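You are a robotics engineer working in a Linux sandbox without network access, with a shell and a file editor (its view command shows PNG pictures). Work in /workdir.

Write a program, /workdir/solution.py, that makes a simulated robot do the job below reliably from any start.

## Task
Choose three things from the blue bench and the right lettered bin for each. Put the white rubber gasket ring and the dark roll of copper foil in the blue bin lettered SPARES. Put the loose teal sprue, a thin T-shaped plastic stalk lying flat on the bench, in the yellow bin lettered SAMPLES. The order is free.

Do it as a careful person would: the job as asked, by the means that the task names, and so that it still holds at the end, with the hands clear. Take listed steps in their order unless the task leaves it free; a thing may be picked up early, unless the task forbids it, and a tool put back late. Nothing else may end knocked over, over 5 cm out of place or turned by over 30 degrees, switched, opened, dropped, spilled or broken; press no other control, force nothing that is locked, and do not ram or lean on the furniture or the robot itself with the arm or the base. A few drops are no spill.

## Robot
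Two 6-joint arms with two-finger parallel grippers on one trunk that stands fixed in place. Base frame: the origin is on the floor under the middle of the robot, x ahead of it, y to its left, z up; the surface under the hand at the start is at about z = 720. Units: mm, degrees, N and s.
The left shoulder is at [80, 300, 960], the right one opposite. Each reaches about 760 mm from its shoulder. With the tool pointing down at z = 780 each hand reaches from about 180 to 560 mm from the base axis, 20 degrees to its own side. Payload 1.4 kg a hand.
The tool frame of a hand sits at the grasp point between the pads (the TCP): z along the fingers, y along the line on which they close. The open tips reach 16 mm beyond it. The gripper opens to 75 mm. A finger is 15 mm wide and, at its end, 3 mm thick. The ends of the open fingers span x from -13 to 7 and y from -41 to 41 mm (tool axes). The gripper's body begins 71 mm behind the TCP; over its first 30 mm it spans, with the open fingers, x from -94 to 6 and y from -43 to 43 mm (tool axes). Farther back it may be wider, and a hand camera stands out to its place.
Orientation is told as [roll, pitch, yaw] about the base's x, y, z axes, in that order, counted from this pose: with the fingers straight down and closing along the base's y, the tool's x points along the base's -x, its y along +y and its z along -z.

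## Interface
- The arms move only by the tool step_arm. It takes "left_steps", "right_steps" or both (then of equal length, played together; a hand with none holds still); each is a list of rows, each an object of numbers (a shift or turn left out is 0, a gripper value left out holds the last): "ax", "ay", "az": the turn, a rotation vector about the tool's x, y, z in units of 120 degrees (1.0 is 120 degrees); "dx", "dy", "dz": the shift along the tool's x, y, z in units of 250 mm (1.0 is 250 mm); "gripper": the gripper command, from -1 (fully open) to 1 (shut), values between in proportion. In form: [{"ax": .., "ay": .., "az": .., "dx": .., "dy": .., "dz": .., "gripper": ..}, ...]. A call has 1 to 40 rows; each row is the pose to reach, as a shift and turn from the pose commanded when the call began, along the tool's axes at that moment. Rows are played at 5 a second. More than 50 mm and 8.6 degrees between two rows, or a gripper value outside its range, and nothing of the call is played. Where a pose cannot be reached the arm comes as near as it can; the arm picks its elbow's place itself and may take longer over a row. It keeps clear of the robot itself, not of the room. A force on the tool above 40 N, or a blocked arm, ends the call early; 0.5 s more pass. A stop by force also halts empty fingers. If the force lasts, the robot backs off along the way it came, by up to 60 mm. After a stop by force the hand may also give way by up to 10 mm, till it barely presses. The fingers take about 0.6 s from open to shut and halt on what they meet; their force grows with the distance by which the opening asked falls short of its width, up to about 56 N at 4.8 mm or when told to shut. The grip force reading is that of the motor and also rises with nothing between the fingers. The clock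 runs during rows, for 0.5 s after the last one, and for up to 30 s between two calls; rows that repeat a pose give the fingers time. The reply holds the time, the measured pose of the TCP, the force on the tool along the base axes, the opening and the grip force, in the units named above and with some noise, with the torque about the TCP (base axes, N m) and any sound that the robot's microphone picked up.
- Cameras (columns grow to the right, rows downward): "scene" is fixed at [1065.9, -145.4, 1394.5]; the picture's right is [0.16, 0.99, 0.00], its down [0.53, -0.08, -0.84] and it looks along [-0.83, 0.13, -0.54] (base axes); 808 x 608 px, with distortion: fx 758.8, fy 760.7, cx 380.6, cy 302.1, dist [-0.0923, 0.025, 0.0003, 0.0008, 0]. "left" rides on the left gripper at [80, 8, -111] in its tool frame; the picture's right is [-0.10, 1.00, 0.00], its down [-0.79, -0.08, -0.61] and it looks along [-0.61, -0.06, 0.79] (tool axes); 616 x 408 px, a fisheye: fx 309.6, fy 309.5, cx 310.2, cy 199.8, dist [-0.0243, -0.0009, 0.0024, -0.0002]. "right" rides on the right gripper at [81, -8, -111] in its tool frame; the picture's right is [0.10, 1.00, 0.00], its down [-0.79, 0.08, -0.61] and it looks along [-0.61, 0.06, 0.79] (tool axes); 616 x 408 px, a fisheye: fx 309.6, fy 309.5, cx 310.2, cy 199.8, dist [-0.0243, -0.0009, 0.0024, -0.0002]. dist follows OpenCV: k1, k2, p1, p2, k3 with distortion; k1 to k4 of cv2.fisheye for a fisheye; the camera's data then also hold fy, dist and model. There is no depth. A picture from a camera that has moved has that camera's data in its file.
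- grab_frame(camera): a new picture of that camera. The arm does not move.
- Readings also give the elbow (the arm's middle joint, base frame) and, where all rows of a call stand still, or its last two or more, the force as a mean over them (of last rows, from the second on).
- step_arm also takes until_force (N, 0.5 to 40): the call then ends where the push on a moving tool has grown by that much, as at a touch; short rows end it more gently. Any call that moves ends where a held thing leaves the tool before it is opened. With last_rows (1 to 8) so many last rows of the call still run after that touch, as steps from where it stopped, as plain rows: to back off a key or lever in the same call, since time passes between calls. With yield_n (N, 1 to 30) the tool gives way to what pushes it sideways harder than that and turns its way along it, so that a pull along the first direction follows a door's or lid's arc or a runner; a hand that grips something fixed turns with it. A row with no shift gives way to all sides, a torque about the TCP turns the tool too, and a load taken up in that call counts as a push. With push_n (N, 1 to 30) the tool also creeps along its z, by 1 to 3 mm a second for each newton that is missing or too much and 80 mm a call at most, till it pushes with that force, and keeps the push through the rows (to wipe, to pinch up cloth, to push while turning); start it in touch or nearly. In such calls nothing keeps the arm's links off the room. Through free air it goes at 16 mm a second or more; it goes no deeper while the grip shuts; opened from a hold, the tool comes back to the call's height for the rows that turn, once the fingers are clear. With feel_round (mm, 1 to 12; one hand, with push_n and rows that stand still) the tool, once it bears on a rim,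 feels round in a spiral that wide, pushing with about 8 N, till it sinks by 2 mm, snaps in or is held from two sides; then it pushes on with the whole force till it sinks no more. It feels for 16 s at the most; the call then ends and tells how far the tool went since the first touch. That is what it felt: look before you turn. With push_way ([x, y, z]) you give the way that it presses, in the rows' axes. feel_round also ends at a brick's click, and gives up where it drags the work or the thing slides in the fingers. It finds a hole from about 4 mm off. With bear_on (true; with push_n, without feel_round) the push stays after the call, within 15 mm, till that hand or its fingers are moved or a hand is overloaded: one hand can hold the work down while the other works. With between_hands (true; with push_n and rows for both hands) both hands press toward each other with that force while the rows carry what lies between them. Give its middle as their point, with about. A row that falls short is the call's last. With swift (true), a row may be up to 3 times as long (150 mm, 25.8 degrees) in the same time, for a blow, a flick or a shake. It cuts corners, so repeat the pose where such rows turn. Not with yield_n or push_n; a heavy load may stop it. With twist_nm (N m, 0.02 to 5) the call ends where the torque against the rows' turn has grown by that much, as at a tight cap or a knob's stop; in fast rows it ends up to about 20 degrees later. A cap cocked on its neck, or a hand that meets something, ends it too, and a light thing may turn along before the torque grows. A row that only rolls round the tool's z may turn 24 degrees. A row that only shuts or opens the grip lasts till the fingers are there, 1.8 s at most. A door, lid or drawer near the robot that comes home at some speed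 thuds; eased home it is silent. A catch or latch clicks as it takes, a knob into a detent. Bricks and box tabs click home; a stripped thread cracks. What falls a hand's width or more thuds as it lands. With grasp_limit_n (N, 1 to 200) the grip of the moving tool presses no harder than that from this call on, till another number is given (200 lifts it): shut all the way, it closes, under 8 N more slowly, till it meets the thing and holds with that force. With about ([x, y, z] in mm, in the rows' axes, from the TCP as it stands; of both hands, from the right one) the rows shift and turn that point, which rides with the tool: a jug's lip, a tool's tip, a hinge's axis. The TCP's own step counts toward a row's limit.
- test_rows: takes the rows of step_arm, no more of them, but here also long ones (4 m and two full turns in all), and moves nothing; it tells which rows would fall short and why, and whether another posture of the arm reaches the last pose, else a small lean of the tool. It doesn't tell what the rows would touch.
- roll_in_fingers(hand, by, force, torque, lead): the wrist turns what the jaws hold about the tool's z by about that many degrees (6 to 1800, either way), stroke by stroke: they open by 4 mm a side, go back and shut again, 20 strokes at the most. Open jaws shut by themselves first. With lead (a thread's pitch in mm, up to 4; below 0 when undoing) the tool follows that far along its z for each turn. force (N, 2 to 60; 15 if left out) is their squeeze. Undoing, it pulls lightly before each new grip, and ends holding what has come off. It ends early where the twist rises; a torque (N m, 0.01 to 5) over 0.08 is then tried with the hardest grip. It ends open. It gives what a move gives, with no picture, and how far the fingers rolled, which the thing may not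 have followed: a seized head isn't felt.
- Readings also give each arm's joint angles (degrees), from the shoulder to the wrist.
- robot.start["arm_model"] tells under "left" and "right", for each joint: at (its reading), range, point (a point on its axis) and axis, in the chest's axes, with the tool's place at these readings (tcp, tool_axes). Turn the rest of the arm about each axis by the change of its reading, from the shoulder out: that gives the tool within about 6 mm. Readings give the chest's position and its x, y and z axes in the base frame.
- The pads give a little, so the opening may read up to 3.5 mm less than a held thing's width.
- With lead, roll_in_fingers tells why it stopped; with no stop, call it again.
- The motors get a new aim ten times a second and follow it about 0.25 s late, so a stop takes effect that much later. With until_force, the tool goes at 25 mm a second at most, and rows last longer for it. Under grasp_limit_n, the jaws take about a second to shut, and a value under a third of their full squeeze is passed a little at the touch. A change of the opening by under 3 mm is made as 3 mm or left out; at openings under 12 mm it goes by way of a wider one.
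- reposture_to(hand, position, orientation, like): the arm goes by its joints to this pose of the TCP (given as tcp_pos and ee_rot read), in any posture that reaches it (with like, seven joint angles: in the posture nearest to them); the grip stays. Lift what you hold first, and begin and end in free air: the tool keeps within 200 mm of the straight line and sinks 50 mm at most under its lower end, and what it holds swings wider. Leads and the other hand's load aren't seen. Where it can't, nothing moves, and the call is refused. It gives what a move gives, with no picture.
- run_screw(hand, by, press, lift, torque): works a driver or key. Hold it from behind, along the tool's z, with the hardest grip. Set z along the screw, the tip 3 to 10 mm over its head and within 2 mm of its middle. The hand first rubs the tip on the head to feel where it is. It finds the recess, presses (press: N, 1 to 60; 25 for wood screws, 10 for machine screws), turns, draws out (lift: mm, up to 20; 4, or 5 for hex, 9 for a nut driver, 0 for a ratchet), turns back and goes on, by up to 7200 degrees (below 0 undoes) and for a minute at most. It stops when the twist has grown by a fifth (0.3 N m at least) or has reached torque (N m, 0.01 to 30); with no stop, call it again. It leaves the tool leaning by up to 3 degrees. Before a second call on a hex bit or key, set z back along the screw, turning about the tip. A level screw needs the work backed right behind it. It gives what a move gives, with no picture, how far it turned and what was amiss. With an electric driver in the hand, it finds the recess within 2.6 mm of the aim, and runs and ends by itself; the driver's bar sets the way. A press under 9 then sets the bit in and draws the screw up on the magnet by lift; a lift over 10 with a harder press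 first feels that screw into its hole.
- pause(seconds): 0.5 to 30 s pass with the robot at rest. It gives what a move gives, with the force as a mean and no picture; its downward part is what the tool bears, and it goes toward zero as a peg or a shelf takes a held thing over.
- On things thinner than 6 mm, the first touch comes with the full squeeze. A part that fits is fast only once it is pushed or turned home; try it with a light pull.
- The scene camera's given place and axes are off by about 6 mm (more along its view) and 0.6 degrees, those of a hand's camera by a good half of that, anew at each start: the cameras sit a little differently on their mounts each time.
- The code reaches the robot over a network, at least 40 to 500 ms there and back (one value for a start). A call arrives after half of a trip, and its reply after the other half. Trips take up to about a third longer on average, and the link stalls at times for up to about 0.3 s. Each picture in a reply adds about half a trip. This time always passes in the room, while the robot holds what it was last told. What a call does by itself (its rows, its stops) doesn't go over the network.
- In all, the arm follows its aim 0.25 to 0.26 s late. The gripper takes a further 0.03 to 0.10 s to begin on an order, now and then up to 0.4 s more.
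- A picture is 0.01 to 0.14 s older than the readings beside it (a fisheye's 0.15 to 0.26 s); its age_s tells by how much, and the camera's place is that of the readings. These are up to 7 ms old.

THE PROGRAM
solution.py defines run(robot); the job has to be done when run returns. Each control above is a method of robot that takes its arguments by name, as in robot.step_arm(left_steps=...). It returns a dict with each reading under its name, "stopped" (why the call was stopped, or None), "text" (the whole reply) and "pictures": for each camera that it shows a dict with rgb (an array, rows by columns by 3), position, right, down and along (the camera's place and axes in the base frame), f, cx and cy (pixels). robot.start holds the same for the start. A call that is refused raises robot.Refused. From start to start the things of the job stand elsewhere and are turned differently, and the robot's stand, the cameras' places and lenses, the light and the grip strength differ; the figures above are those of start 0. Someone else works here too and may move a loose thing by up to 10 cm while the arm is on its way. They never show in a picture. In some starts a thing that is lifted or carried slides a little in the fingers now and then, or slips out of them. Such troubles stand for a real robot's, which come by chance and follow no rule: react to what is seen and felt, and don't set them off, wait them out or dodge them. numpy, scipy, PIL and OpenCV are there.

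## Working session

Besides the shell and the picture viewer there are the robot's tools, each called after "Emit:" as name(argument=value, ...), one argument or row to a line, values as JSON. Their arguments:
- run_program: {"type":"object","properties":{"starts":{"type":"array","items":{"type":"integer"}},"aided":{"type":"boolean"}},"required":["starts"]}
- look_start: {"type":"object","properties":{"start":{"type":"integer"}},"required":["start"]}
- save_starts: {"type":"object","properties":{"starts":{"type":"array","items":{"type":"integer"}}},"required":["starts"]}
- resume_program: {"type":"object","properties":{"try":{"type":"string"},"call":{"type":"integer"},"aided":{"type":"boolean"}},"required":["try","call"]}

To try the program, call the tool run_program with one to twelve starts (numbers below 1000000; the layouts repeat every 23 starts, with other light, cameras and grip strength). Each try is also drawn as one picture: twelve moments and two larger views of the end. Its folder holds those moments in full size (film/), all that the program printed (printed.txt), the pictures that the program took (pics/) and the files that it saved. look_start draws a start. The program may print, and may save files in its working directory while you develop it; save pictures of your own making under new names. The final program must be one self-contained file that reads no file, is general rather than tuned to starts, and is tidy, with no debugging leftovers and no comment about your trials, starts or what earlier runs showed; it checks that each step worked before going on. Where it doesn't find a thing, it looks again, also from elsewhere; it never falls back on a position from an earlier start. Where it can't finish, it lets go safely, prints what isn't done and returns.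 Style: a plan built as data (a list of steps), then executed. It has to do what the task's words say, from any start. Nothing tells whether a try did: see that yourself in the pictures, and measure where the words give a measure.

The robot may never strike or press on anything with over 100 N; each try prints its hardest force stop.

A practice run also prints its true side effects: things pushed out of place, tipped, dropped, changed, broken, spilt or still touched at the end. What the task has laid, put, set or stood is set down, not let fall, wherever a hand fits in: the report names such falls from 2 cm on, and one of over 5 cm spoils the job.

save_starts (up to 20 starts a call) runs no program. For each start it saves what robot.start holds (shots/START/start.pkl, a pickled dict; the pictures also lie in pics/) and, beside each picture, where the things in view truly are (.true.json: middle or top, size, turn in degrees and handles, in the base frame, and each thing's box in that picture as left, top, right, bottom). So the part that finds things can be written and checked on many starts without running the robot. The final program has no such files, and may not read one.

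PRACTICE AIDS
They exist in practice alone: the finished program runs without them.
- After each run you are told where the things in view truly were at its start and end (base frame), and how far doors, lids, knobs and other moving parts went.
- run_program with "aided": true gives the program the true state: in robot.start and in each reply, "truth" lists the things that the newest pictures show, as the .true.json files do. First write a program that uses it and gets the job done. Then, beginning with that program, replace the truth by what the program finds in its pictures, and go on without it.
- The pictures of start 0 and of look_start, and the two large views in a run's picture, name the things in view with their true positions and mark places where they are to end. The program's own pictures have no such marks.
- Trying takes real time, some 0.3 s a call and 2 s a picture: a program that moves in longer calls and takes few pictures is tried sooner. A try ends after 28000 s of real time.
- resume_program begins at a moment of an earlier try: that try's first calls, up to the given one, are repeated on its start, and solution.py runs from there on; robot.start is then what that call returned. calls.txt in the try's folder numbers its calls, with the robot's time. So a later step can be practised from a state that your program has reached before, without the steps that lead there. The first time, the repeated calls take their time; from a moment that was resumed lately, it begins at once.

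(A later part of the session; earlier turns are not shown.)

```bash
cd /workdir && cat src/p3* src/p4*
```

```text
# ---------------------------------------------------------------- the things

Grip = namedtuple("Grip", "pose cost")  # the tool's pose in the thing's frame


class Thing:
    """Something on the bench. Its seat is its frame, with the origin under its middle."""

    round = False         # whether its yaw is of no account
    colour = edge = None  # the maps that show its surface and the step at its outline
    step = 0.3            # a clear step in the edge map
    levels = ()           # heights at which it fills its outline
    hull = None           # points whose convex hull holds it
    plain = 0.45          # the score from which it counts as seen
    strides = (3, 1.6, 0.8, 0.5)  # the steps by which it is fitted

    def __init__(self, name):
        self.name, self.seat = name, None

    @property
    def top(self):
        return float(self.seat[2, 3] + self.hull[:, 2].max())

    def shift_from(self, seat):
        """How far any part of it is from where it would be in that seat."""
        points = np.zeros((1, 3)) if self.round else self.hull
        return np.linalg.norm(transform(self.seat, points) - transform(seat, points), axis=1).max()

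    def local(self, points):
        """The x and y of points in this thing's frame."""
        (cos, _, _, x), (sin, _, _, y) = self.seat[:2].tolist()
        x, y = points[..., 0] - x, points[..., 1] - y
        return x * cos + y * sin, y * cos - x * sin

    def outline(self, u, v):
        """Signed distance to its outline as seen from above."""
        raise NotImplementedError

    def probes(self, eye, blur):
        """Points on it, and twice as many just off it, for a camera at eye in its frame."""
        raise NotImplementedError

    def contrast(self, shades):
        """The step in the edge map between the three sets of probes."""
        return np.maximum(shades[:, 0] - shades[:, 1:].max(1), 0)

    def distance(self, points):
        return prism_distance(self.outline(*self.local(points)), points[..., 2] - self.top)

    def hides(self, points, eye):
        """Whether it stands between the points and the eye."""
        rise = np.clip((self.top - points[..., 2:]) / (eye[2] - points[..., 2:]), 0, 1)
        inside = np.array([self.outline(*self.local(points + (eye - points) * (rise * share))) < 0
                           for share in np.linspace(0, 1, 7)])
        return inside.any(0) & ~inside.all(0)


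class Bin(Thing):
    """An open bin. Its front, at -x, is cut down and bears the label."""

    step, levels, plain, strides = 0.6, (10, 62, 115), 0.35, (6, 3, 1.6, 0.8, 0.5)
    hull = np.r_[corners((-111, -70, 0), (111, 70, 0))[::2], corners((-117, -74.5, 125), (117, 74.5, 125))[::2]]

    def __init__(self, name, colour):
        super().__init__(name)
        self.colour = self.edge = colour

    def outline(self, u, v):
        return box_distance(u, v, 117.5, 75)

    def distance(self, points):
        (u, v), z = self.local(points), points[..., 2] - BENCH
        flare = 0.04 * np.clip(z, 0, 125)
        walls = np.minimum(box_distance(u, np.abs(v) - 71, 117.5, 4), box_distance(u - 111 - flare / 5, v, 6, 75))
        return np.minimum(prism_distance(walls, z - 125), prism_distance(box_distance(u + 112, v, 4, 75), z - 74))

    def holds(self, points):
        return self.outline(*self.local(points)) < -3

    def probes(self, eye, blur):
        edges = []
        for a, b in edges_of(self.hull):
            sides = (self.hull - eye) @ np.cross(a - eye, b - eye) / 1e4
            if sides.max() < 0.01 or sides.min() > -0.01:
                a, b = (a, b) if sides.sum() < 0 else (b, a)
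                cut_down = a[0] == b[0] == -117
                edges.append([end * ([0.97, 0.8, 0.56] if cut_down else 1) for end in (a, b)])
        if eye[0] < -160:
            edges += [np.array([(-114, -side * 48, z), (-114, side * 48, z)]) for side, z in ((1, 31), (-1, 55))]
        points, outwards = [], []
        for a, b in edges:
            count = int(np.linalg.norm(a - b) / 14)
            points += list(np.linspace(a, b, count + 2)[1:-1])
            outwards += [unit(np.cross(a - eye, b - eye)) * (1.5 + blur)] * count
        points = np.array(points)
        return points - outwards, points + outwards, points + outwards


def flat_grips(contacts):
    """Grips with the fingertips on the floor, at contacts given as (x, y, heading of the hand, cost)."""
    grips = []
    for (x, y, heading, cost), lean, tilt in itertools.product(contacts, (-20, -10, 0, 10, 20, 30), (-12, 0, 12)):
        pose = frame((x, y, 0), heading * Z) @ frame(turn=np.radians(tilt) * X) @ frame(turn=np.radians(-lean) * Y)
        pose = pose @ DOWN @ frame((2, 0, -13))
        pose[2, 3] -= transform(pose, corners((-8, -4, 16), (4, 4, 16)))[:, 2].min()
        grips.append(Grip(pose, cost + abs(lean) * 0.3 + abs(tilt) * 0.6))
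    return grips


class Ring(Thing):
    colour, edge, levels, hull = "white", "log pale", (4,), np.r_[circle(33, 0, 16), circle(33, 7, 16)]
    round, flat, gap, squeeze, held_gaps = True, True, 26.0, 12, (1.5, 12.0)
    grips = flat_grips([(0, 29, 0, 0), (0, -29, 0, 0)])

    def outline(self, u, v):
        return np.abs(np.hypot(u, v) - 29) - 3.5

    def distance(self, points):
        return prism_distance(np.hypot(*self.local(points)) - 33, points[..., 2] - self.top)

    def probes(self, eye, blur):
        return circle(29, 4), circle(24.5 - blur, 4), circle(33.5 + blur, 4)


class Sprue(Thing):
    colour, edge, step, levels = "teal", "log pale", 0.25, (3.5,)
    hull = np.array([(x, y, z) for z in (0, 7) for x, y in
                     [(-65, 0), (-40, 0), (-15, 0), (10, 0), (35, 0), (62, -17), (65, 0), (62, 17)]], float)
    flat, gap, squeeze, held_gaps = True, 26.0, 25, (1.5, 12.0)
    grips = flat_grips([(x, 0, heading, cost) for x, cost in ((14, 0), (32, 3), (-4, 4)) for heading in (0, np.pi)])

    def outline(self, u, v):
        return np.minimum(box_distance(u, v, 64.5, 3.5), box_distance(u - 60, v, 2.5, 16.5))

    def probes(self, eye, blur):
        along = np.linspace(-60, 52, 20)
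        points = np.r_[np.c_[along, np.zeros(20)], [(60, y) for y in (-14, -11.5, -9, 9, 11.5, 14)]]
        aside = np.r_[np.outer(4.2 + along / 70 + blur, (0, 1)), [(3 + blur, 0)] * 6]
        return tuple(np.c_[points + side * aside, np.full(26, 3.5)] for side in (0, -1, 1))


class Roll(Thing):
    colour, edge, levels, hull = "copper", "log red and blue", (82,), np.r_[circle(30, 0, 16), circle(30, 84, 16)]
    round, flat, step, plain, gap, squeeze, held_gaps = True, False, 0.5, 0.35, FULL_GAP, 45, (50.0, 66.0)
    grips = [Grip(frame((0, 0, height), np.radians(-lean) * Y) @ DOWN @ frame((3, 0, 0)), lean * 0.15 + cost)
             for lean in (0, 8, 16, 24, 30, 36) for height, cost in ((62, 0), (70, 3))]

    def outline(self, u, v):
        return np.hypot(u, v) - 30

    def probes(self, eye, blur):
        inner, outer = (np.r_[circle(29.7 + off, 82), circle(15 + off, 84, 16)] for off in (-1 - blur, 1 + blur))
        return inner, outer, outer

    def contrast(self, shades):
        return np.linalg.norm(shades[:, 0] - shades[:, 1], axis=-1)


# ---------------------------------------------------------------- finding the things

SEARCH_GRID = Grid(3.0)
Sighting = namedtuple("Sighting", "score seen seat")


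def visible(view, points, blockers):
    clear = view.sample(view.free, view.project(points)) > 0
    for blocker in blockers:
        clear &= ~blocker.hides(points, view.pose[:3, 3])
    return clear


def rate(thing, views, seat, shifts, blockers, blur=0.0):
    """How well the thing's outline shows at seats near one, and how much of it is in view."""
    total, seen, best_share = np.zeros(len(shifts)), 0.0, 0.0
    for view in views:
        size = np.linalg.norm(seat[:3, 3] - view.pose[:3, 3]) / view.focal[0]
        probes = np.array(thing.probes(np.linalg.solve(seat, view.pose[:, 3])[:3], blur + size))
        clear = visible(view, transform(seat, probes), blockers).all(0)
        if clear.any():
            pixels = view.project(transform((seat @ shifts)[:, None], probes[:, clear]))
            contrast = thing.contrast(view.sample(view.maps[thing.edge], pixels))
            values = np.tanh(contrast / thing.step) * view.sample(view.maps[thing.colour], pixels[:, 0])
            weight = 1 / (0.6 + size)
            total += weight * values.sum(1) / len(clear)
            seen += weight * clear.mean()
            best_share = max(best_share, clear.mean())
    return total / max(seen, 1e-6), best_share


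def sighting_at(thing, views, seat, blockers):
    scores, seen = rate(thing, views, seat, frame()[None], blockers)
    return Sighting(scores[0], seen, seat)


def refine(thing, views, seat, blockers):
    """The best fit of the thing near a seat."""
    steps = range(-2, 3)
    offsets = np.array(list(itertools.product(steps, steps, [0], [0], [0], [0] if thing.round else steps)))
    for stride in thing.strides:
        trials = offsets * stride * [1, 1, 0, 0, 0, 1 / 70]
        scores = rate(thing, views, seat, frame(*np.hsplit(trials, 2)), blockers, max(stride - 1, 0))[0]
        seat = seat @ frame(*np.split(np.average(trials, 0, np.exp((scores - scores.max()) / 0.012)), 2))
    return sighting_at(thing, views, seat, blockers)


def likely_spots(thing, views, blockers, allowed):
    """Spots at which the thing's colour fills its outline and stops there."""
    found = seen = 0
    for view in views:
        points = np.array([SEARCH_GRID.at(BENCH + level) for level in thing.levels])
        clear = np.float32(visible(view, points, blockers))
        colour = view.sample(view.maps[thing.colour], view.project(points))
        found = found + np.where(clear > 0, colour, 1).min(0) * clear.mean(0)
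        seen = seen + clear.mean(0)
    evidence = found / (seen + 0.2)
    reach = int((np.linalg.norm(thing.hull[:, :2], axis=1).max() + 20) / SEARCH_GRID.step)
    x, y = np.meshgrid(*[np.arange(-reach, reach + 1) * SEARCH_GRID.step] * 2)
    best, best_yaw = np.zeros_like(evidence), np.zeros_like(evidence)
    for yaw in [0.0] if thing.round else np.radians(np.arange(0, 360, 6)):
        distance = thing.outline(x * np.cos(yaw) + y * np.sin(yaw), y * np.cos(yaw) - x * np.sin(yaw))
        inside, around = distance < 0, (distance > 3) & (distance < 14)
        scores = cv2.filter2D(evidence, -1, np.float32(inside / inside.sum() - around / around.sum()))
        best_yaw[scores > best], best = yaw, np.maximum(best, scores)
    best *= allowed
    peaks = np.argwhere((best > 0.08) & (best == cv2.dilate(best, np.ones((9, 9), np.uint8))))
    peaks = sorted(peaks, key=lambda peak: -best[tuple(peak)])[:6]
    spots = [np.r_[SEARCH_GRID.point(column, row), best_yaw[row, column]] for row, column in peaks]
    return spots + [spot + np.pi * Z for spot in spots[:3] if not thing.round]


def merit(sighting):
    return sighting.score * min(1, sighting.seen + 0.35)


def search(thing, views, blockers, bins, allowed):
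    """The best sighting of a thing on the bench or in one of the bins."""
    sightings = [Sighting(0, 0, None)]
    for spot in likely_spots(thing, views, blockers, allowed):
        floor = BIN_FLOOR if any(container.holds(spot) for container in bins) else BENCH
        sightings.append(refine(thing, views, frame(np.r_[spot[:2], floor], spot[2] * Z), blockers))
    return max(sightings, key=merit)


def paint_share(views):
    """For each cell of the search grid, the share of the views that show blue paint there."""
    found = seen = 0
    for view in views:
        pixels = view.project(SEARCH_GRID.at(BENCH))
        clear = view.sample(view.free, pixels) > 0
        found, seen = found + clear * (view.sample(view.maps["paint"], pixels) > 0.22), seen + clear
    return np.float32(found / np.maximum(seen, 1))


def bench_area(paint):
    """The cells of the search grid that lie on or next to the bench, within the arms' reach."""
    hull = cv2.convexHull(cv2.findNonZero(np.uint8(cv2.blur(paint, (15, 15)) > 0.7 * paint.max())))
    area = cv2.dilate(cv2.fillConvexPoly(np.zeros(paint.shape, np.uint8), hull, 1), np.ones((21, 21), np.uint8))
    points = SEARCH_GRID.at(BENCH)[..., :2]
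    return (area > 0) & (np.min([np.linalg.norm(points - base[:2], axis=-1) for base in ARM_BASE.values()], 0) < 700)


# ---------------------------------------------------------------- choosing grips and places

TRAVEL_HEIGHT = RIM + 32  # nothing of a travelling hand or its load hangs lower
LEVEL = 20.0              # the rise from one pose of a column to the next
DETOUR = 45.0             # the cost of setting a thing down on the bench and taking it again
YAWS = frame(turn=np.outer(np.radians(np.arange(0, 360, 15)), Z))

Column = namedtuple("Column", "cost seat poses")  # the tool's poses from a thing's seat up to travel height
Transfer = namedtuple("Transfer", "cost hand grip pick place")


def crowding(room):
    return np.where(room > 3, 70 * np.exp(-np.abs(room) / 7), np.inf)


def room_around(points, obstacles):
    """The least distance from each set of points to the obstacles and to the robot's own beam."""
    points = np.float32(points)
    beam = prism_distance(box_distance(points[..., 0] - 40, points[..., 1], 110, 420), points[..., 2] - 865)
    return np.min([beam] + [obstacle.distance(points) for obstacle in obstacles], 0).min(-1)


def pose_costs(hand, poses, gap, obstacles):
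    """How awkward tool poses are for the arm and how tight for the hand."""
    joints, fits = arm_joints(hand, poses)
    costs = np.full(len(poses), np.inf)
    if fits.any():
        costs[fits] = (crowding(room_around(body_points(hand, poses[fits], gap), obstacles))
                       + 8 * ramp(-joints[fits, 2], 0.5, 0.95) + 1.5 * joints[fits, 5] ** 2)
    return costs


def within_reach(hand, pose):
    """The pose leant outward as little as the arm needs to get there, or None."""
    outward = unit((pose[:3, 3] - ARM_BASE[hand]) * [1, 1, 0])
    leant = nudged(pose, turn=np.outer(np.radians(np.arange(0, 50)), np.cross(outward, Z)))
    fits = arm_joints(hand, leant)[1]
    return leant[fits.argmax()] if fits.any() else None


def way_up(hand, pose, load):
    """Poses from this one straight up to travel height, with a load given by points in the tool frame."""
    poses = [pose]
    while transform(poses[-1], np.r_[hand_points(FULL_GAP), load])[:, 2].min() < TRAVEL_HEIGHT:
        higher = nudged(poses[-1], LEVEL * Z)
        leant = within_reach(hand, higher)
        poses.append(higher if leant is None else leant)
    return np.array(poses)


def load_points(thing, grip):
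    return transform(np.linalg.inv(grip.pose), thing.hull)


def hover_level(thing, grip):
    """The pose of a column at which the fingertips are well clear of the thing."""
    return int(np.ceil((thing.hull[:, 2].max() + 38 - grip.pose[2, 3]) / LEVEL))


def best_column(hand, thing, grip, seats, costs, obstacles, placing):
    """The cheapest way down to one of the seats, each of which has a cost of its own."""
    poses, load, best = seats @ grip.pose, load_points(thing, grip), Column(np.inf, None, None)
    bounds = costs + pose_costs(hand, poses, thing.gap, obstacles)
    for index in np.argsort(bounds)[:8]:
        if bounds[index] >= best.cost:
            break
        column = way_up(hand, poses[index], load)
        eye = transform(column[hover_level(thing, grip)], CAMERA[None])[0]
        hull = transform(seats[index], thing.hull)
        hidden = np.any([obstacle.hides(hull, eye) for obstacle in obstacles], 0).mean()
        tightest = pose_costs(hand, column[1:], thing.gap, obstacles).max()
        cost = max(bounds[index], costs[index] + tightest - 6) + 30 * hidden
        if placing:
            cost += 0.3 * crowding(room_around(transform(column, load), obstacles).min())
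        best = min(best, Column(cost, seats[index], column), key=lambda option: option.cost)
    return best


def own_seats(thing):
    return thing.seat @ YAWS if thing.round else thing.seat[None]


def seats_in(container, thing, obstacles):
    """The seats that a thing can take in a bin, and how tight each of them is."""
    places = frame([(u, v, BIN_FLOOR - BENCH) for u in range(-70, 71, 10) for v in range(-30, 31, 10)])
    seats = (container.seat @ places[:, None] @ YAWS).reshape(-1, 4, 4)
    costs = crowding(room_around(transform(seats, thing.hull), obstacles))
    return seats[np.isfinite(costs)], costs[np.isfinite(costs)]


def cost_to_follower(thing, seats, follower, container, obstacles):
    """For each seat of a round thing in a bin, how hard it then is to set another round thing beside it."""
    obstacles = [obstacle for obstacle in obstacles if obstacle is not follower]
    other_seats, tightness = seats_in(container, follower, obstacles)
    costs = tightness + np.min([
        grip.cost + pose_costs(hand, other_seats @ grip.pose, follower.gap, obstacles)
        + min(DETOUR, pose_costs(hand, own_seats(follower) @ grip.pose, follower.gap, obstacles).min())
        for hand in HANDS for grip in follower.grips], 0, initial=300)
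    apart = np.linalg.norm(seats[:, None, :2, 3] - other_seats[:, :2, 3], axis=-1)
    return np.min(costs + crowding(apart - thing.hull[:, 0].max() - follower.hull[:, 0].max()), 1, initial=300)


def seats_on_bench(thing, container, paint, obstacles):
    """Seats on bare paint from which the arm nearest to a bin can take the thing on."""
    base = min(ARM_BASE.values(), key=lambda base: np.linalg.norm(base - container.seat[:3, 3]))
    size = 2 * int((thing.hull[:, 0].max() + 10) / SEARCH_GRID.step) + 1
    points = SEARCH_GRID.at(BENCH)[::8, ::8][cv2.blur(paint, (size, size))[::8, ::8] > 0.7]
    room = room_around(points[:, None], obstacles) - thing.hull[:, 0].max()
    costs = crowding(room / 3) + 0.3 * np.abs(np.linalg.norm((points - base)[:, :2], axis=1) - 390)
    chosen = np.argsort(costs)[:40]
    return (frame(points[chosen])[:, None] @ YAWS).reshape(-1, 4, 4), np.repeat(costs[chosen], len(YAWS))


def best_transfer(thing, seats, costs, obstacles, doubts):
    """The cheapest hand, grip and columns that take the thing to one of the seats.

    doubts adds to the cost of each (hand, grip number) that has already failed.
    """
    picks, own, best = [], own_seats(thing), Transfer(np.inf, None, None, None, None)
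    for hand, (number, grip) in itertools.product(HANDS, enumerate(thing.grips)):
        pick = best_column(hand, thing, grip, own, np.zeros(len(own)), obstacles, False)
        picks.append(Transfer(pick.cost + grip.cost + doubts[hand, number], hand, number, pick, None))
    for option in sorted(picks, key=lambda option: option.cost):
        if option.cost + costs.min(initial=np.inf) < best.cost:
            place = best_column(option.hand, thing, thing.grips[option.grip], seats, costs, obstacles, True)
            best = min(best, option._replace(cost=option.cost + place.cost, place=place), key=lambda t: t.cost)
    return best
```

```bash
cd /workdir && cat src/p5* src/p6*
```

```text
# ---------------------------------------------------------------- moving the arms

NO_LOAD = np.empty((0, 3))


def filled_in(poses, stride):
    """The rows that lead through the poses, from the first on, in steps of at most stride."""
    rows = []
    for start, end in zip(poses, poses[1:]):
        step = difference(end, start)
        count = int(max(np.linalg.norm(step[:3]) / stride, np.linalg.norm(step[3:]) / 0.12)) + 1
        rows += [nudged(start, *np.split(step * (k + 1) / count, 2)) for k in range(count)]
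    return rows


def lookout(hand, azimuth, radius=255, height=1010, yaw=0):
    """A pose high over the bench; the angles are in degrees, toward the hand's own side."""
    side = np.radians(1 if hand == "left" else -1)
    position = ARM_BASE[hand] * [1, 1, 0] + [radius * np.cos(side * azimuth), radius * np.sin(side * azimuth), height]
    return within_reach(hand, frame(position, side * (azimuth + yaw) * Z) @ DOWN)


class Arms:
    """Moves the hands to true poses, through what the matched views tell of the arms' errors."""

    def __init__(self, robot):
        self.robot, self.reading = robot, robot.start
        self.commands = {hand: self.read(hand) for hand in HANDS}
        self.mounts = {hand: frame(CAMERA) for hand in HANDS}
        self.loads = {hand: NO_LOAD for hand in HANDS}
        self.lags = {(hand, up): np.r_[0, 0, 10 if up else -2, 0, 0, 0] for hand in HANDS for up in (False, True)}
        self.known = []

    def read(self, hand):
        return read_pose(self.reading, hand)

    def gap(self, hand):
        return self.reading[f"{hand}_gripper_width"]

    def corrected(self, hand, poses, at, sign):
        """The poses with the errors that the arm has at others added or taken off."""
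        mount = self.mounts[hand]
        errors = expected_errors([(hand, pose, pose @ mount) for pose in at], self.known)[0].reshape(-1, 6)
        return nudged(poses @ mount, *np.hsplit(sign * errors, 2)) @ np.linalg.inv(mount)

    def pose(self, hand):
        read = self.read(hand)[None]
        return self.corrected(hand, read, read, 1)[0]

    def as_read(self, hand, poses):
        """What the arm reads when it is truly at the poses."""
        return self.corrected(hand, poses, self.corrected(hand, poses, poses, -1), -1)

    def lag(self, hand):
        return difference(self.commands[hand], self.read(hand))

    def play(self, commands, gap=None, **options):
        """Run the hands through lists of commanded poses. Returns why the call was stopped, if it was."""
        count, steps = max(map(len, commands.values())) + 1, {}
        grip = {} if gap is None else {"gripper": 1 - 2 * gap / FULL_GAP}
        for hand, poses in commands.items():
            local = np.linalg.inv(self.commands[hand]) @ [poses[min(k, len(poses) - 1)] for k in range(count)]
            rows = np.c_[local[:, :3, 3] / 250, turn_of(local) / np.radians(120)].tolist()
            steps[f"{hand}_steps"] = [dict(zip(("dx", "dy", "dz", "ax", "ay", "az"), row), **grip) for row in rows]
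        self.reading = self.robot.step_arm(**steps, **options)
        for hand, poses in commands.items():
            self.commands[hand] = poses[-1]
            shift, turn = np.linalg.norm(self.lag(hand).reshape(2, 3), axis=1)
            if self.reading["stopped"] or "push_n" in options or shift > 35 or turn > 0.12:
                self.commands[hand] = self.read(hand)
        return self.reading["stopped"]

    def set_gap(self, hand, gap, force=200):
        self.play({hand: [self.commands[hand]] * (3 if gap else 8)}, gap, grasp_limit_n=force)

    def follow(self, hand, poses, stride=15, **options):
        """Go up or down through true poses, allowing for the lag that the arm last had in that direction."""
        path = self.as_read(hand, np.array(poses))
        rise = path[-1, 2, 3] - self.read(hand)[2, 3]
        aims = nudged(path, *np.split(self.lags[hand, rise > 0], 2))
        stopped = self.play({hand: filled_in([self.commands[hand], *aims], stride)}, **options)
        if stopped:
            raise Trouble(f"the {hand} hand was stopped ({stopped})")
        if abs(rise) > 12:
            self.lags[hand, rise > 0] = self.lag(hand)

    def descend(self, hand, poses, **options):
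        """Go down through true poses in short stages, each of which makes good the miss of the last."""
        for start in range(-(len(poses) % 2), len(poses), 2):
            stage = poses[max(start, 0):start + 2]
            self.follow(hand, stage, 12, **options)
            if self.miss(hand, stage[-1]) > 18:
                raise Trouble(f"the {hand} hand does not get to its place")

    def miss(self, hand, pose):
        """How far the fingertips or the hand's body are from where the pose puts them."""
        error = difference(self.pose(hand), pose)
        return max(np.linalg.norm(error[:3]), 100 * np.linalg.norm(error[3:]))

    def rise(self, hand):
        """Go straight up to travel height."""
        for _ in range(2):
            way = way_up(hand, nudged(self.pose(hand), 8 * Z), self.loads[hand])
            if len(way) > 1:
                self.follow(hand, way[1:])

    def travel(self, goals, gap=None):
        """Take hands up to travel height, then by their joints to their goals."""
        commands = {}
        for hand in goals:
            self.rise(hand)
        for hand, goal in goals.items():
            start, end = self.commands[hand], self.as_read(hand, goal[None])[0]
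            joints = np.linspace(arm_joints(hand, start)[0], arm_joints(hand, end)[0], 7)
            commands[hand] = filled_in([start, *arm_frames(hand, joints)[-1][1:-1], end], 36)
        stopped = self.play(commands, gap)
        if stopped:
            raise Trouble(f"a move was stopped ({stopped})")

    def press_down(self, hand):
        """Creep straight down until the hand bears lightly on what is below."""
        down = (-self.pose(hand)[2, :3]).tolist()
        for _ in range(4):
            height = self.read(hand)[2, 3]
            self.play({hand: [self.commands[hand]] * 8}, push_n=2, push_way=down)
            if height - self.read(hand)[2, 3] < 12:
                return


# ---------------------------------------------------------------- the job

ATTEMPTS = 7
PARKED = {hand: lookout(hand, 20) for hand in HANDS}
SURVEY = [{hand: lookout(hand, 10) for hand in HANDS},
          {hand: lookout(hand, -35, yaw=20) for hand in HANDS},
          {"left": lookout("left", 45), "right": lookout("right", 35, yaw=-25)}]
FURTHER_LOOKOUTS = [(hand, lookout(hand, azimuth, radius, height, yaw))
                    for azimuth, radius, height, yaw in ((-35, 380, 960, 0), (0, 380, 960, 0), (-15, 255, 1010, -30),
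                                                         (40, 350, 970, 0), (-60, 330, 980, 30))
                    for hand in HANDS]


class Moved(Trouble):
    """Something is no longer where it was seen."""


class Job:
    """The steps of the plan, and what is known about the bench."""

    def __init__(self, robot):
        self.robot, self.arms = robot, Arms(robot)
        self.bins = [Bin(SAMPLES, "yellow"), Bin(SPARES, "blue")]
        self.things = {thing.name: thing for thing in self.bins + [Roll(ROLL), Ring(RING), Sprue(SPRUE)]}
        self.references, self.paint, self.area = [], None, None

    def others(self, thing=None):
        return [other for other in self.things.values() if other is not thing and other.seat is not None]

    def blockers(self, thing):
        return [other for other in self.others(thing) if other.top > BENCH + 30]

    # ---- seeing

    def picture(self, camera):
        return View(camera, self.robot.grab_frame(camera=camera)["pictures"][camera], self.arms.reading)

    def look(self, camera):
        """A new view with its true pose."""
        view = self.picture(camera)
        for hand, load in self.arms.loads.items():
            if len(load):
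                view.free[view.outline(transform(self.arms.read(hand), load), 8)] = 0
        if camera == "scene":
            view.pose = self.references[0].pose
            return view
        view.read = view.tool @ self.arms.mounts[camera]
        register(view, self.references, self.arms.known, self.others())
        if view.matched:
            self.arms.known.append(view)
        return view

    def recheck(self, thing, views):
        """Bring a thing's seat up to date. Returns whether the views show it."""
        blockers, best = self.blockers(thing), Sighting(0, 0, None)
        if thing.seat is not None:
            best = refine(thing, views, thing.seat, blockers)
        if merit(best) < thing.plain + 0.15:
            elsewhere = search(thing, views, blockers, [] if thing in self.bins else self.known_bins(), self.area)
            best = elsewhere if merit(elsewhere) > merit(best) + 0.12 else best
        if merit(best) >= thing.plain:
            thing.seat = best.seat
        return merit(best) >= thing.plain

    def known_bins(self):
        return [container for container in self.bins if container.seat is not None]

    def watch(self, things, views):
        """Raise Moved if the views show that some of the things have clearly been moved."""
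        moved = []
        for thing in things:
            before, score = thing.seat, sighting_at(thing, views, thing.seat, self.blockers(thing)).score
            self.recheck(thing, views)
            gain = sighting_at(thing, views, thing.seat, self.blockers(thing)).score - score
            if thing.shift_from(before) > 15 and gain > 0.15:
                moved.append(thing.name)
            else:
                thing.seat = before
        if moved:
            raise Moved("moved: " + ", ".join(moved))

    def locate(self, thing):
        """Look for a thing whose seat is not known, from one place after another."""
        if thing.seat is not None:
            return
        self.arms.travel(PARKED)
        views = [self.look(camera) for camera in ("scene", *HANDS)]
        stations = [self.over(container) for container in self.known_bins()] + FURTHER_LOOKOUTS
        while not self.recheck(thing, views) and not self.recheck(thing, views[-1:]):
            if not stations:
                raise Trouble(f"the {thing.name} is nowhere to be seen")
            hand, pose = stations.pop(0)
            self.bring(hand, pose)
            views.append(self.look(hand))

    @staticmethod
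    def over(container):
        """The nearer hand, and its pose for looking into a bin."""
        hand = min(HANDS, key=lambda hand: np.linalg.norm(ARM_BASE[hand] - container.seat[:3, 3]))
        x, y = (container.seat[:3, 3] - ARM_BASE[hand])[:2]
        azimuth = np.degrees(np.arctan2(y, x)) * (1 if hand == "left" else -1)
        return hand, lookout(hand, azimuth, np.clip(np.hypot(x, y) + 30, 300, 500), 930)

    # ---- handling

    def bring(self, hand, pose, gap=None):
        """Take one hand to a pose, with the other one parked."""
        for other in HANDS:
            if other != hand and self.arms.miss(other, PARKED[other]) > 40:
                self.arms.travel({other: PARKED[other]})
        self.arms.travel({hand: pose}, gap)

    def choose_transfer(self, thing, container, doubts):
        """Straight into the bin if that is feasible, else to a better place on the bench."""
        obstacles = self.others(thing)
        seats, costs = seats_in(container, thing, obstacles)
        for step in PLAN:
            follower = self.things.get(step.thing)
            if (step.action, step.bin) == ("stow", container.name) and follower in obstacles \
                    and not container.holds(follower.seat[:3, 3]):
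                extra = cost_to_follower(thing, seats, follower, container, obstacles)
                costs = costs + extra - extra.min(initial=np.inf)
        transfer = best_transfer(thing, seats, costs, obstacles, doubts)
        if transfer.cost > 80:
            seats, costs = seats_on_bench(thing, container, self.paint, obstacles)
            relay = best_transfer(thing, seats, costs + 25 + DETOUR, obstacles, doubts)
            transfer = min(transfer, relay, key=lambda option: option.cost)
        if not np.isfinite(transfer.cost):
            raise Trouble(f"no hand can take the {thing.name} to the {container.name}")
        return transfer

    def aim(self, thing, views, seat):
        """The seat, moved to where the views show the thing."""
        if not self.recheck(thing, views[:1]) and not self.recheck(thing, views):
            thing.seat = None
            raise Moved(f"the {thing.name} is not where it was")
        if thing.shift_from(seat) > 12:
            raise Moved(f"moved: {thing.name}")
        return frame(thing.seat[:3, 3], turn_of(seat if thing.round else thing.seat))

    def check_grip(self, hand, thing):
        if not thing.held_gaps[0] <= self.arms.gap(hand) <= thing.held_gaps[1]:
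            raise Trouble(f"the {thing.name} is not in the fingers")

    def pick(self, thing, transfer):
        """Take the thing and lift it. Returns how much higher than planned it was gripped."""
        arms, hand, grip = self.arms, transfer.hand, thing.grips[transfer.grip]
        column, hover = np.linalg.inv(transfer.pick.seat) @ transfer.pick.poses, hover_level(thing, grip)
        self.bring(hand, transfer.pick.poses[-1], thing.gap)
        views = [self.look(hand), self.look("scene")]
        self.watch(self.blockers(thing), views)
        seat = self.aim(thing, views, transfer.pick.seat)
        arms.descend(hand, seat @ column[-2:hover - 1:-1])
        seat = self.aim(thing, [self.look(hand)], seat)
        if thing.flat:
            arms.descend(hand, seat @ [*column[hover - 1:0:-1], nudged(column[0], 5 * Z)])
            arms.press_down(hand)
        else:
            arms.descend(hand, seat @ column[hover - 1::-1], until_force=14)
        self.aim(thing, [self.look(hand)], seat)
        higher = arms.pose(hand)[2, 3] - (seat @ column[0])[2, 3]
        arms.set_gap(hand, 0, thing.squeeze)
        thing.seat = None
        self.check_grip(hand, thing)
        arms.loads[hand] = transform(np.linalg.inv(nudged(grip.pose, higher * Z)), thing.hull)
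        arms.follow(hand, seat @ column[1:])
        self.check_grip(hand, thing)
        return higher

    def place(self, thing, transfer, higher):
        arms, hand, column = self.arms, transfer.hand, nudged(transfer.place.poses, higher * Z)
        hover = hover_level(thing, thing.grips[transfer.grip])
        self.bring(hand, column[-1])
        self.watch(self.known_bins(), [self.look(hand), self.look("scene")])
        arms.descend(hand, [*column[-2:0:-1], nudged(column[0], 8 * Z)])
        self.check_grip(hand, thing)
        arms.press_down(hand)
        arms.set_gap(hand, thing.gap)
        arms.loads[hand], thing.seat = NO_LOAD, transfer.place.seat
        arms.follow(hand, column[1:hover + 1], 12)
        seen = self.recheck(thing, [self.look(hand)])
        arms.follow(hand, column[hover + 1:])
        if not seen and not self.recheck(thing, [self.look(hand), self.look("scene")]):
            thing.seat = None

    def let_go(self):
        for hand in HANDS:
            self.arms.set_gap(hand, 30 if self.arms.gap(hand) < 30 else FULL_GAP)
            self.arms.loads[hand] = NO_LOAD
            self.arms.rise(hand)

    # ---- the steps

    def survey(self):
        """Look over the bench with both hands, calibrate the arms and find everything."""
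        views = []
        for poses in SURVEY:
            self.arms.travel(poses, gap=0)
            views += [self.picture(hand) for hand in HANDS]
        self.references = [self.picture("scene")]
        self.references[0].flatten([])
        for hand in HANDS:
            own = [view for view in views if view.camera == hand]
            self.arms.mounts[hand] = frame(mount_shift(own)) @ np.linalg.inv(own[0].tool) @ own[0].read
            for view in own:
                view.read = view.tool @ self.arms.mounts[hand]
        for view in 2 * (views[2:] + views[:2]):
            if not view.matched:
                register(view, self.references, [], [])
                self.references += [view] * view.matched
        register_together(self.references)
        self.arms.known = self.references[1:]
        self.paint = paint_share(self.references)
        self.area = bench_area(self.paint)
        for thing in self.things.values():
            self.recheck(thing, self.references)
        for view in self.references:
            view.flatten(self.others())

    def stow(self, thing, container):
        """Take a thing to its bin, until it is seen there."""
        doubts = Counter()
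        for _ in range(ATTEMPTS):
            for needed in (*self.bins, thing):
                self.locate(needed)
            if container.holds(thing.seat[:3, 3]):
                return
            transfer = self.choose_transfer(thing, container, doubts)
            try:
                self.place(thing, transfer, self.pick(thing, transfer))
            except Trouble as trouble:
                print(f"{thing.name}: {trouble}")
                doubts[transfer.hand, transfer.grip] += 0 if isinstance(trouble, Moved) else 5
                self.let_go()
        raise Trouble("too many attempts")

    def confirm(self, thing, container):
        """Look into the bin once more, and fetch the thing again if it is not there."""
        hand, pose = self.over(container)
        self.bring(hand, pose, 0)
        views = [self.look(hand), self.look("scene")]
        if thing.seat is not None and not self.recheck(thing, views) \
                and sighting_at(thing, views, thing.seat, self.blockers(thing)).seen > 0.5:
            thing.seat = None
        self.stow(thing, container)

    def withdraw(self):
        self.arms.travel(PARKED, FULL_GAP)


def run(robot):
    job = Job(robot)
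    for step in PLAN:
        try:
            getattr(job, step.action)(*(job.things[name] for name in step[1:] if name))
        except (Trouble, robot.Refused) as trouble:
            print(f"Not done: {' '.join(filter(None, step))}: {trouble}")
            job.let_go()
```

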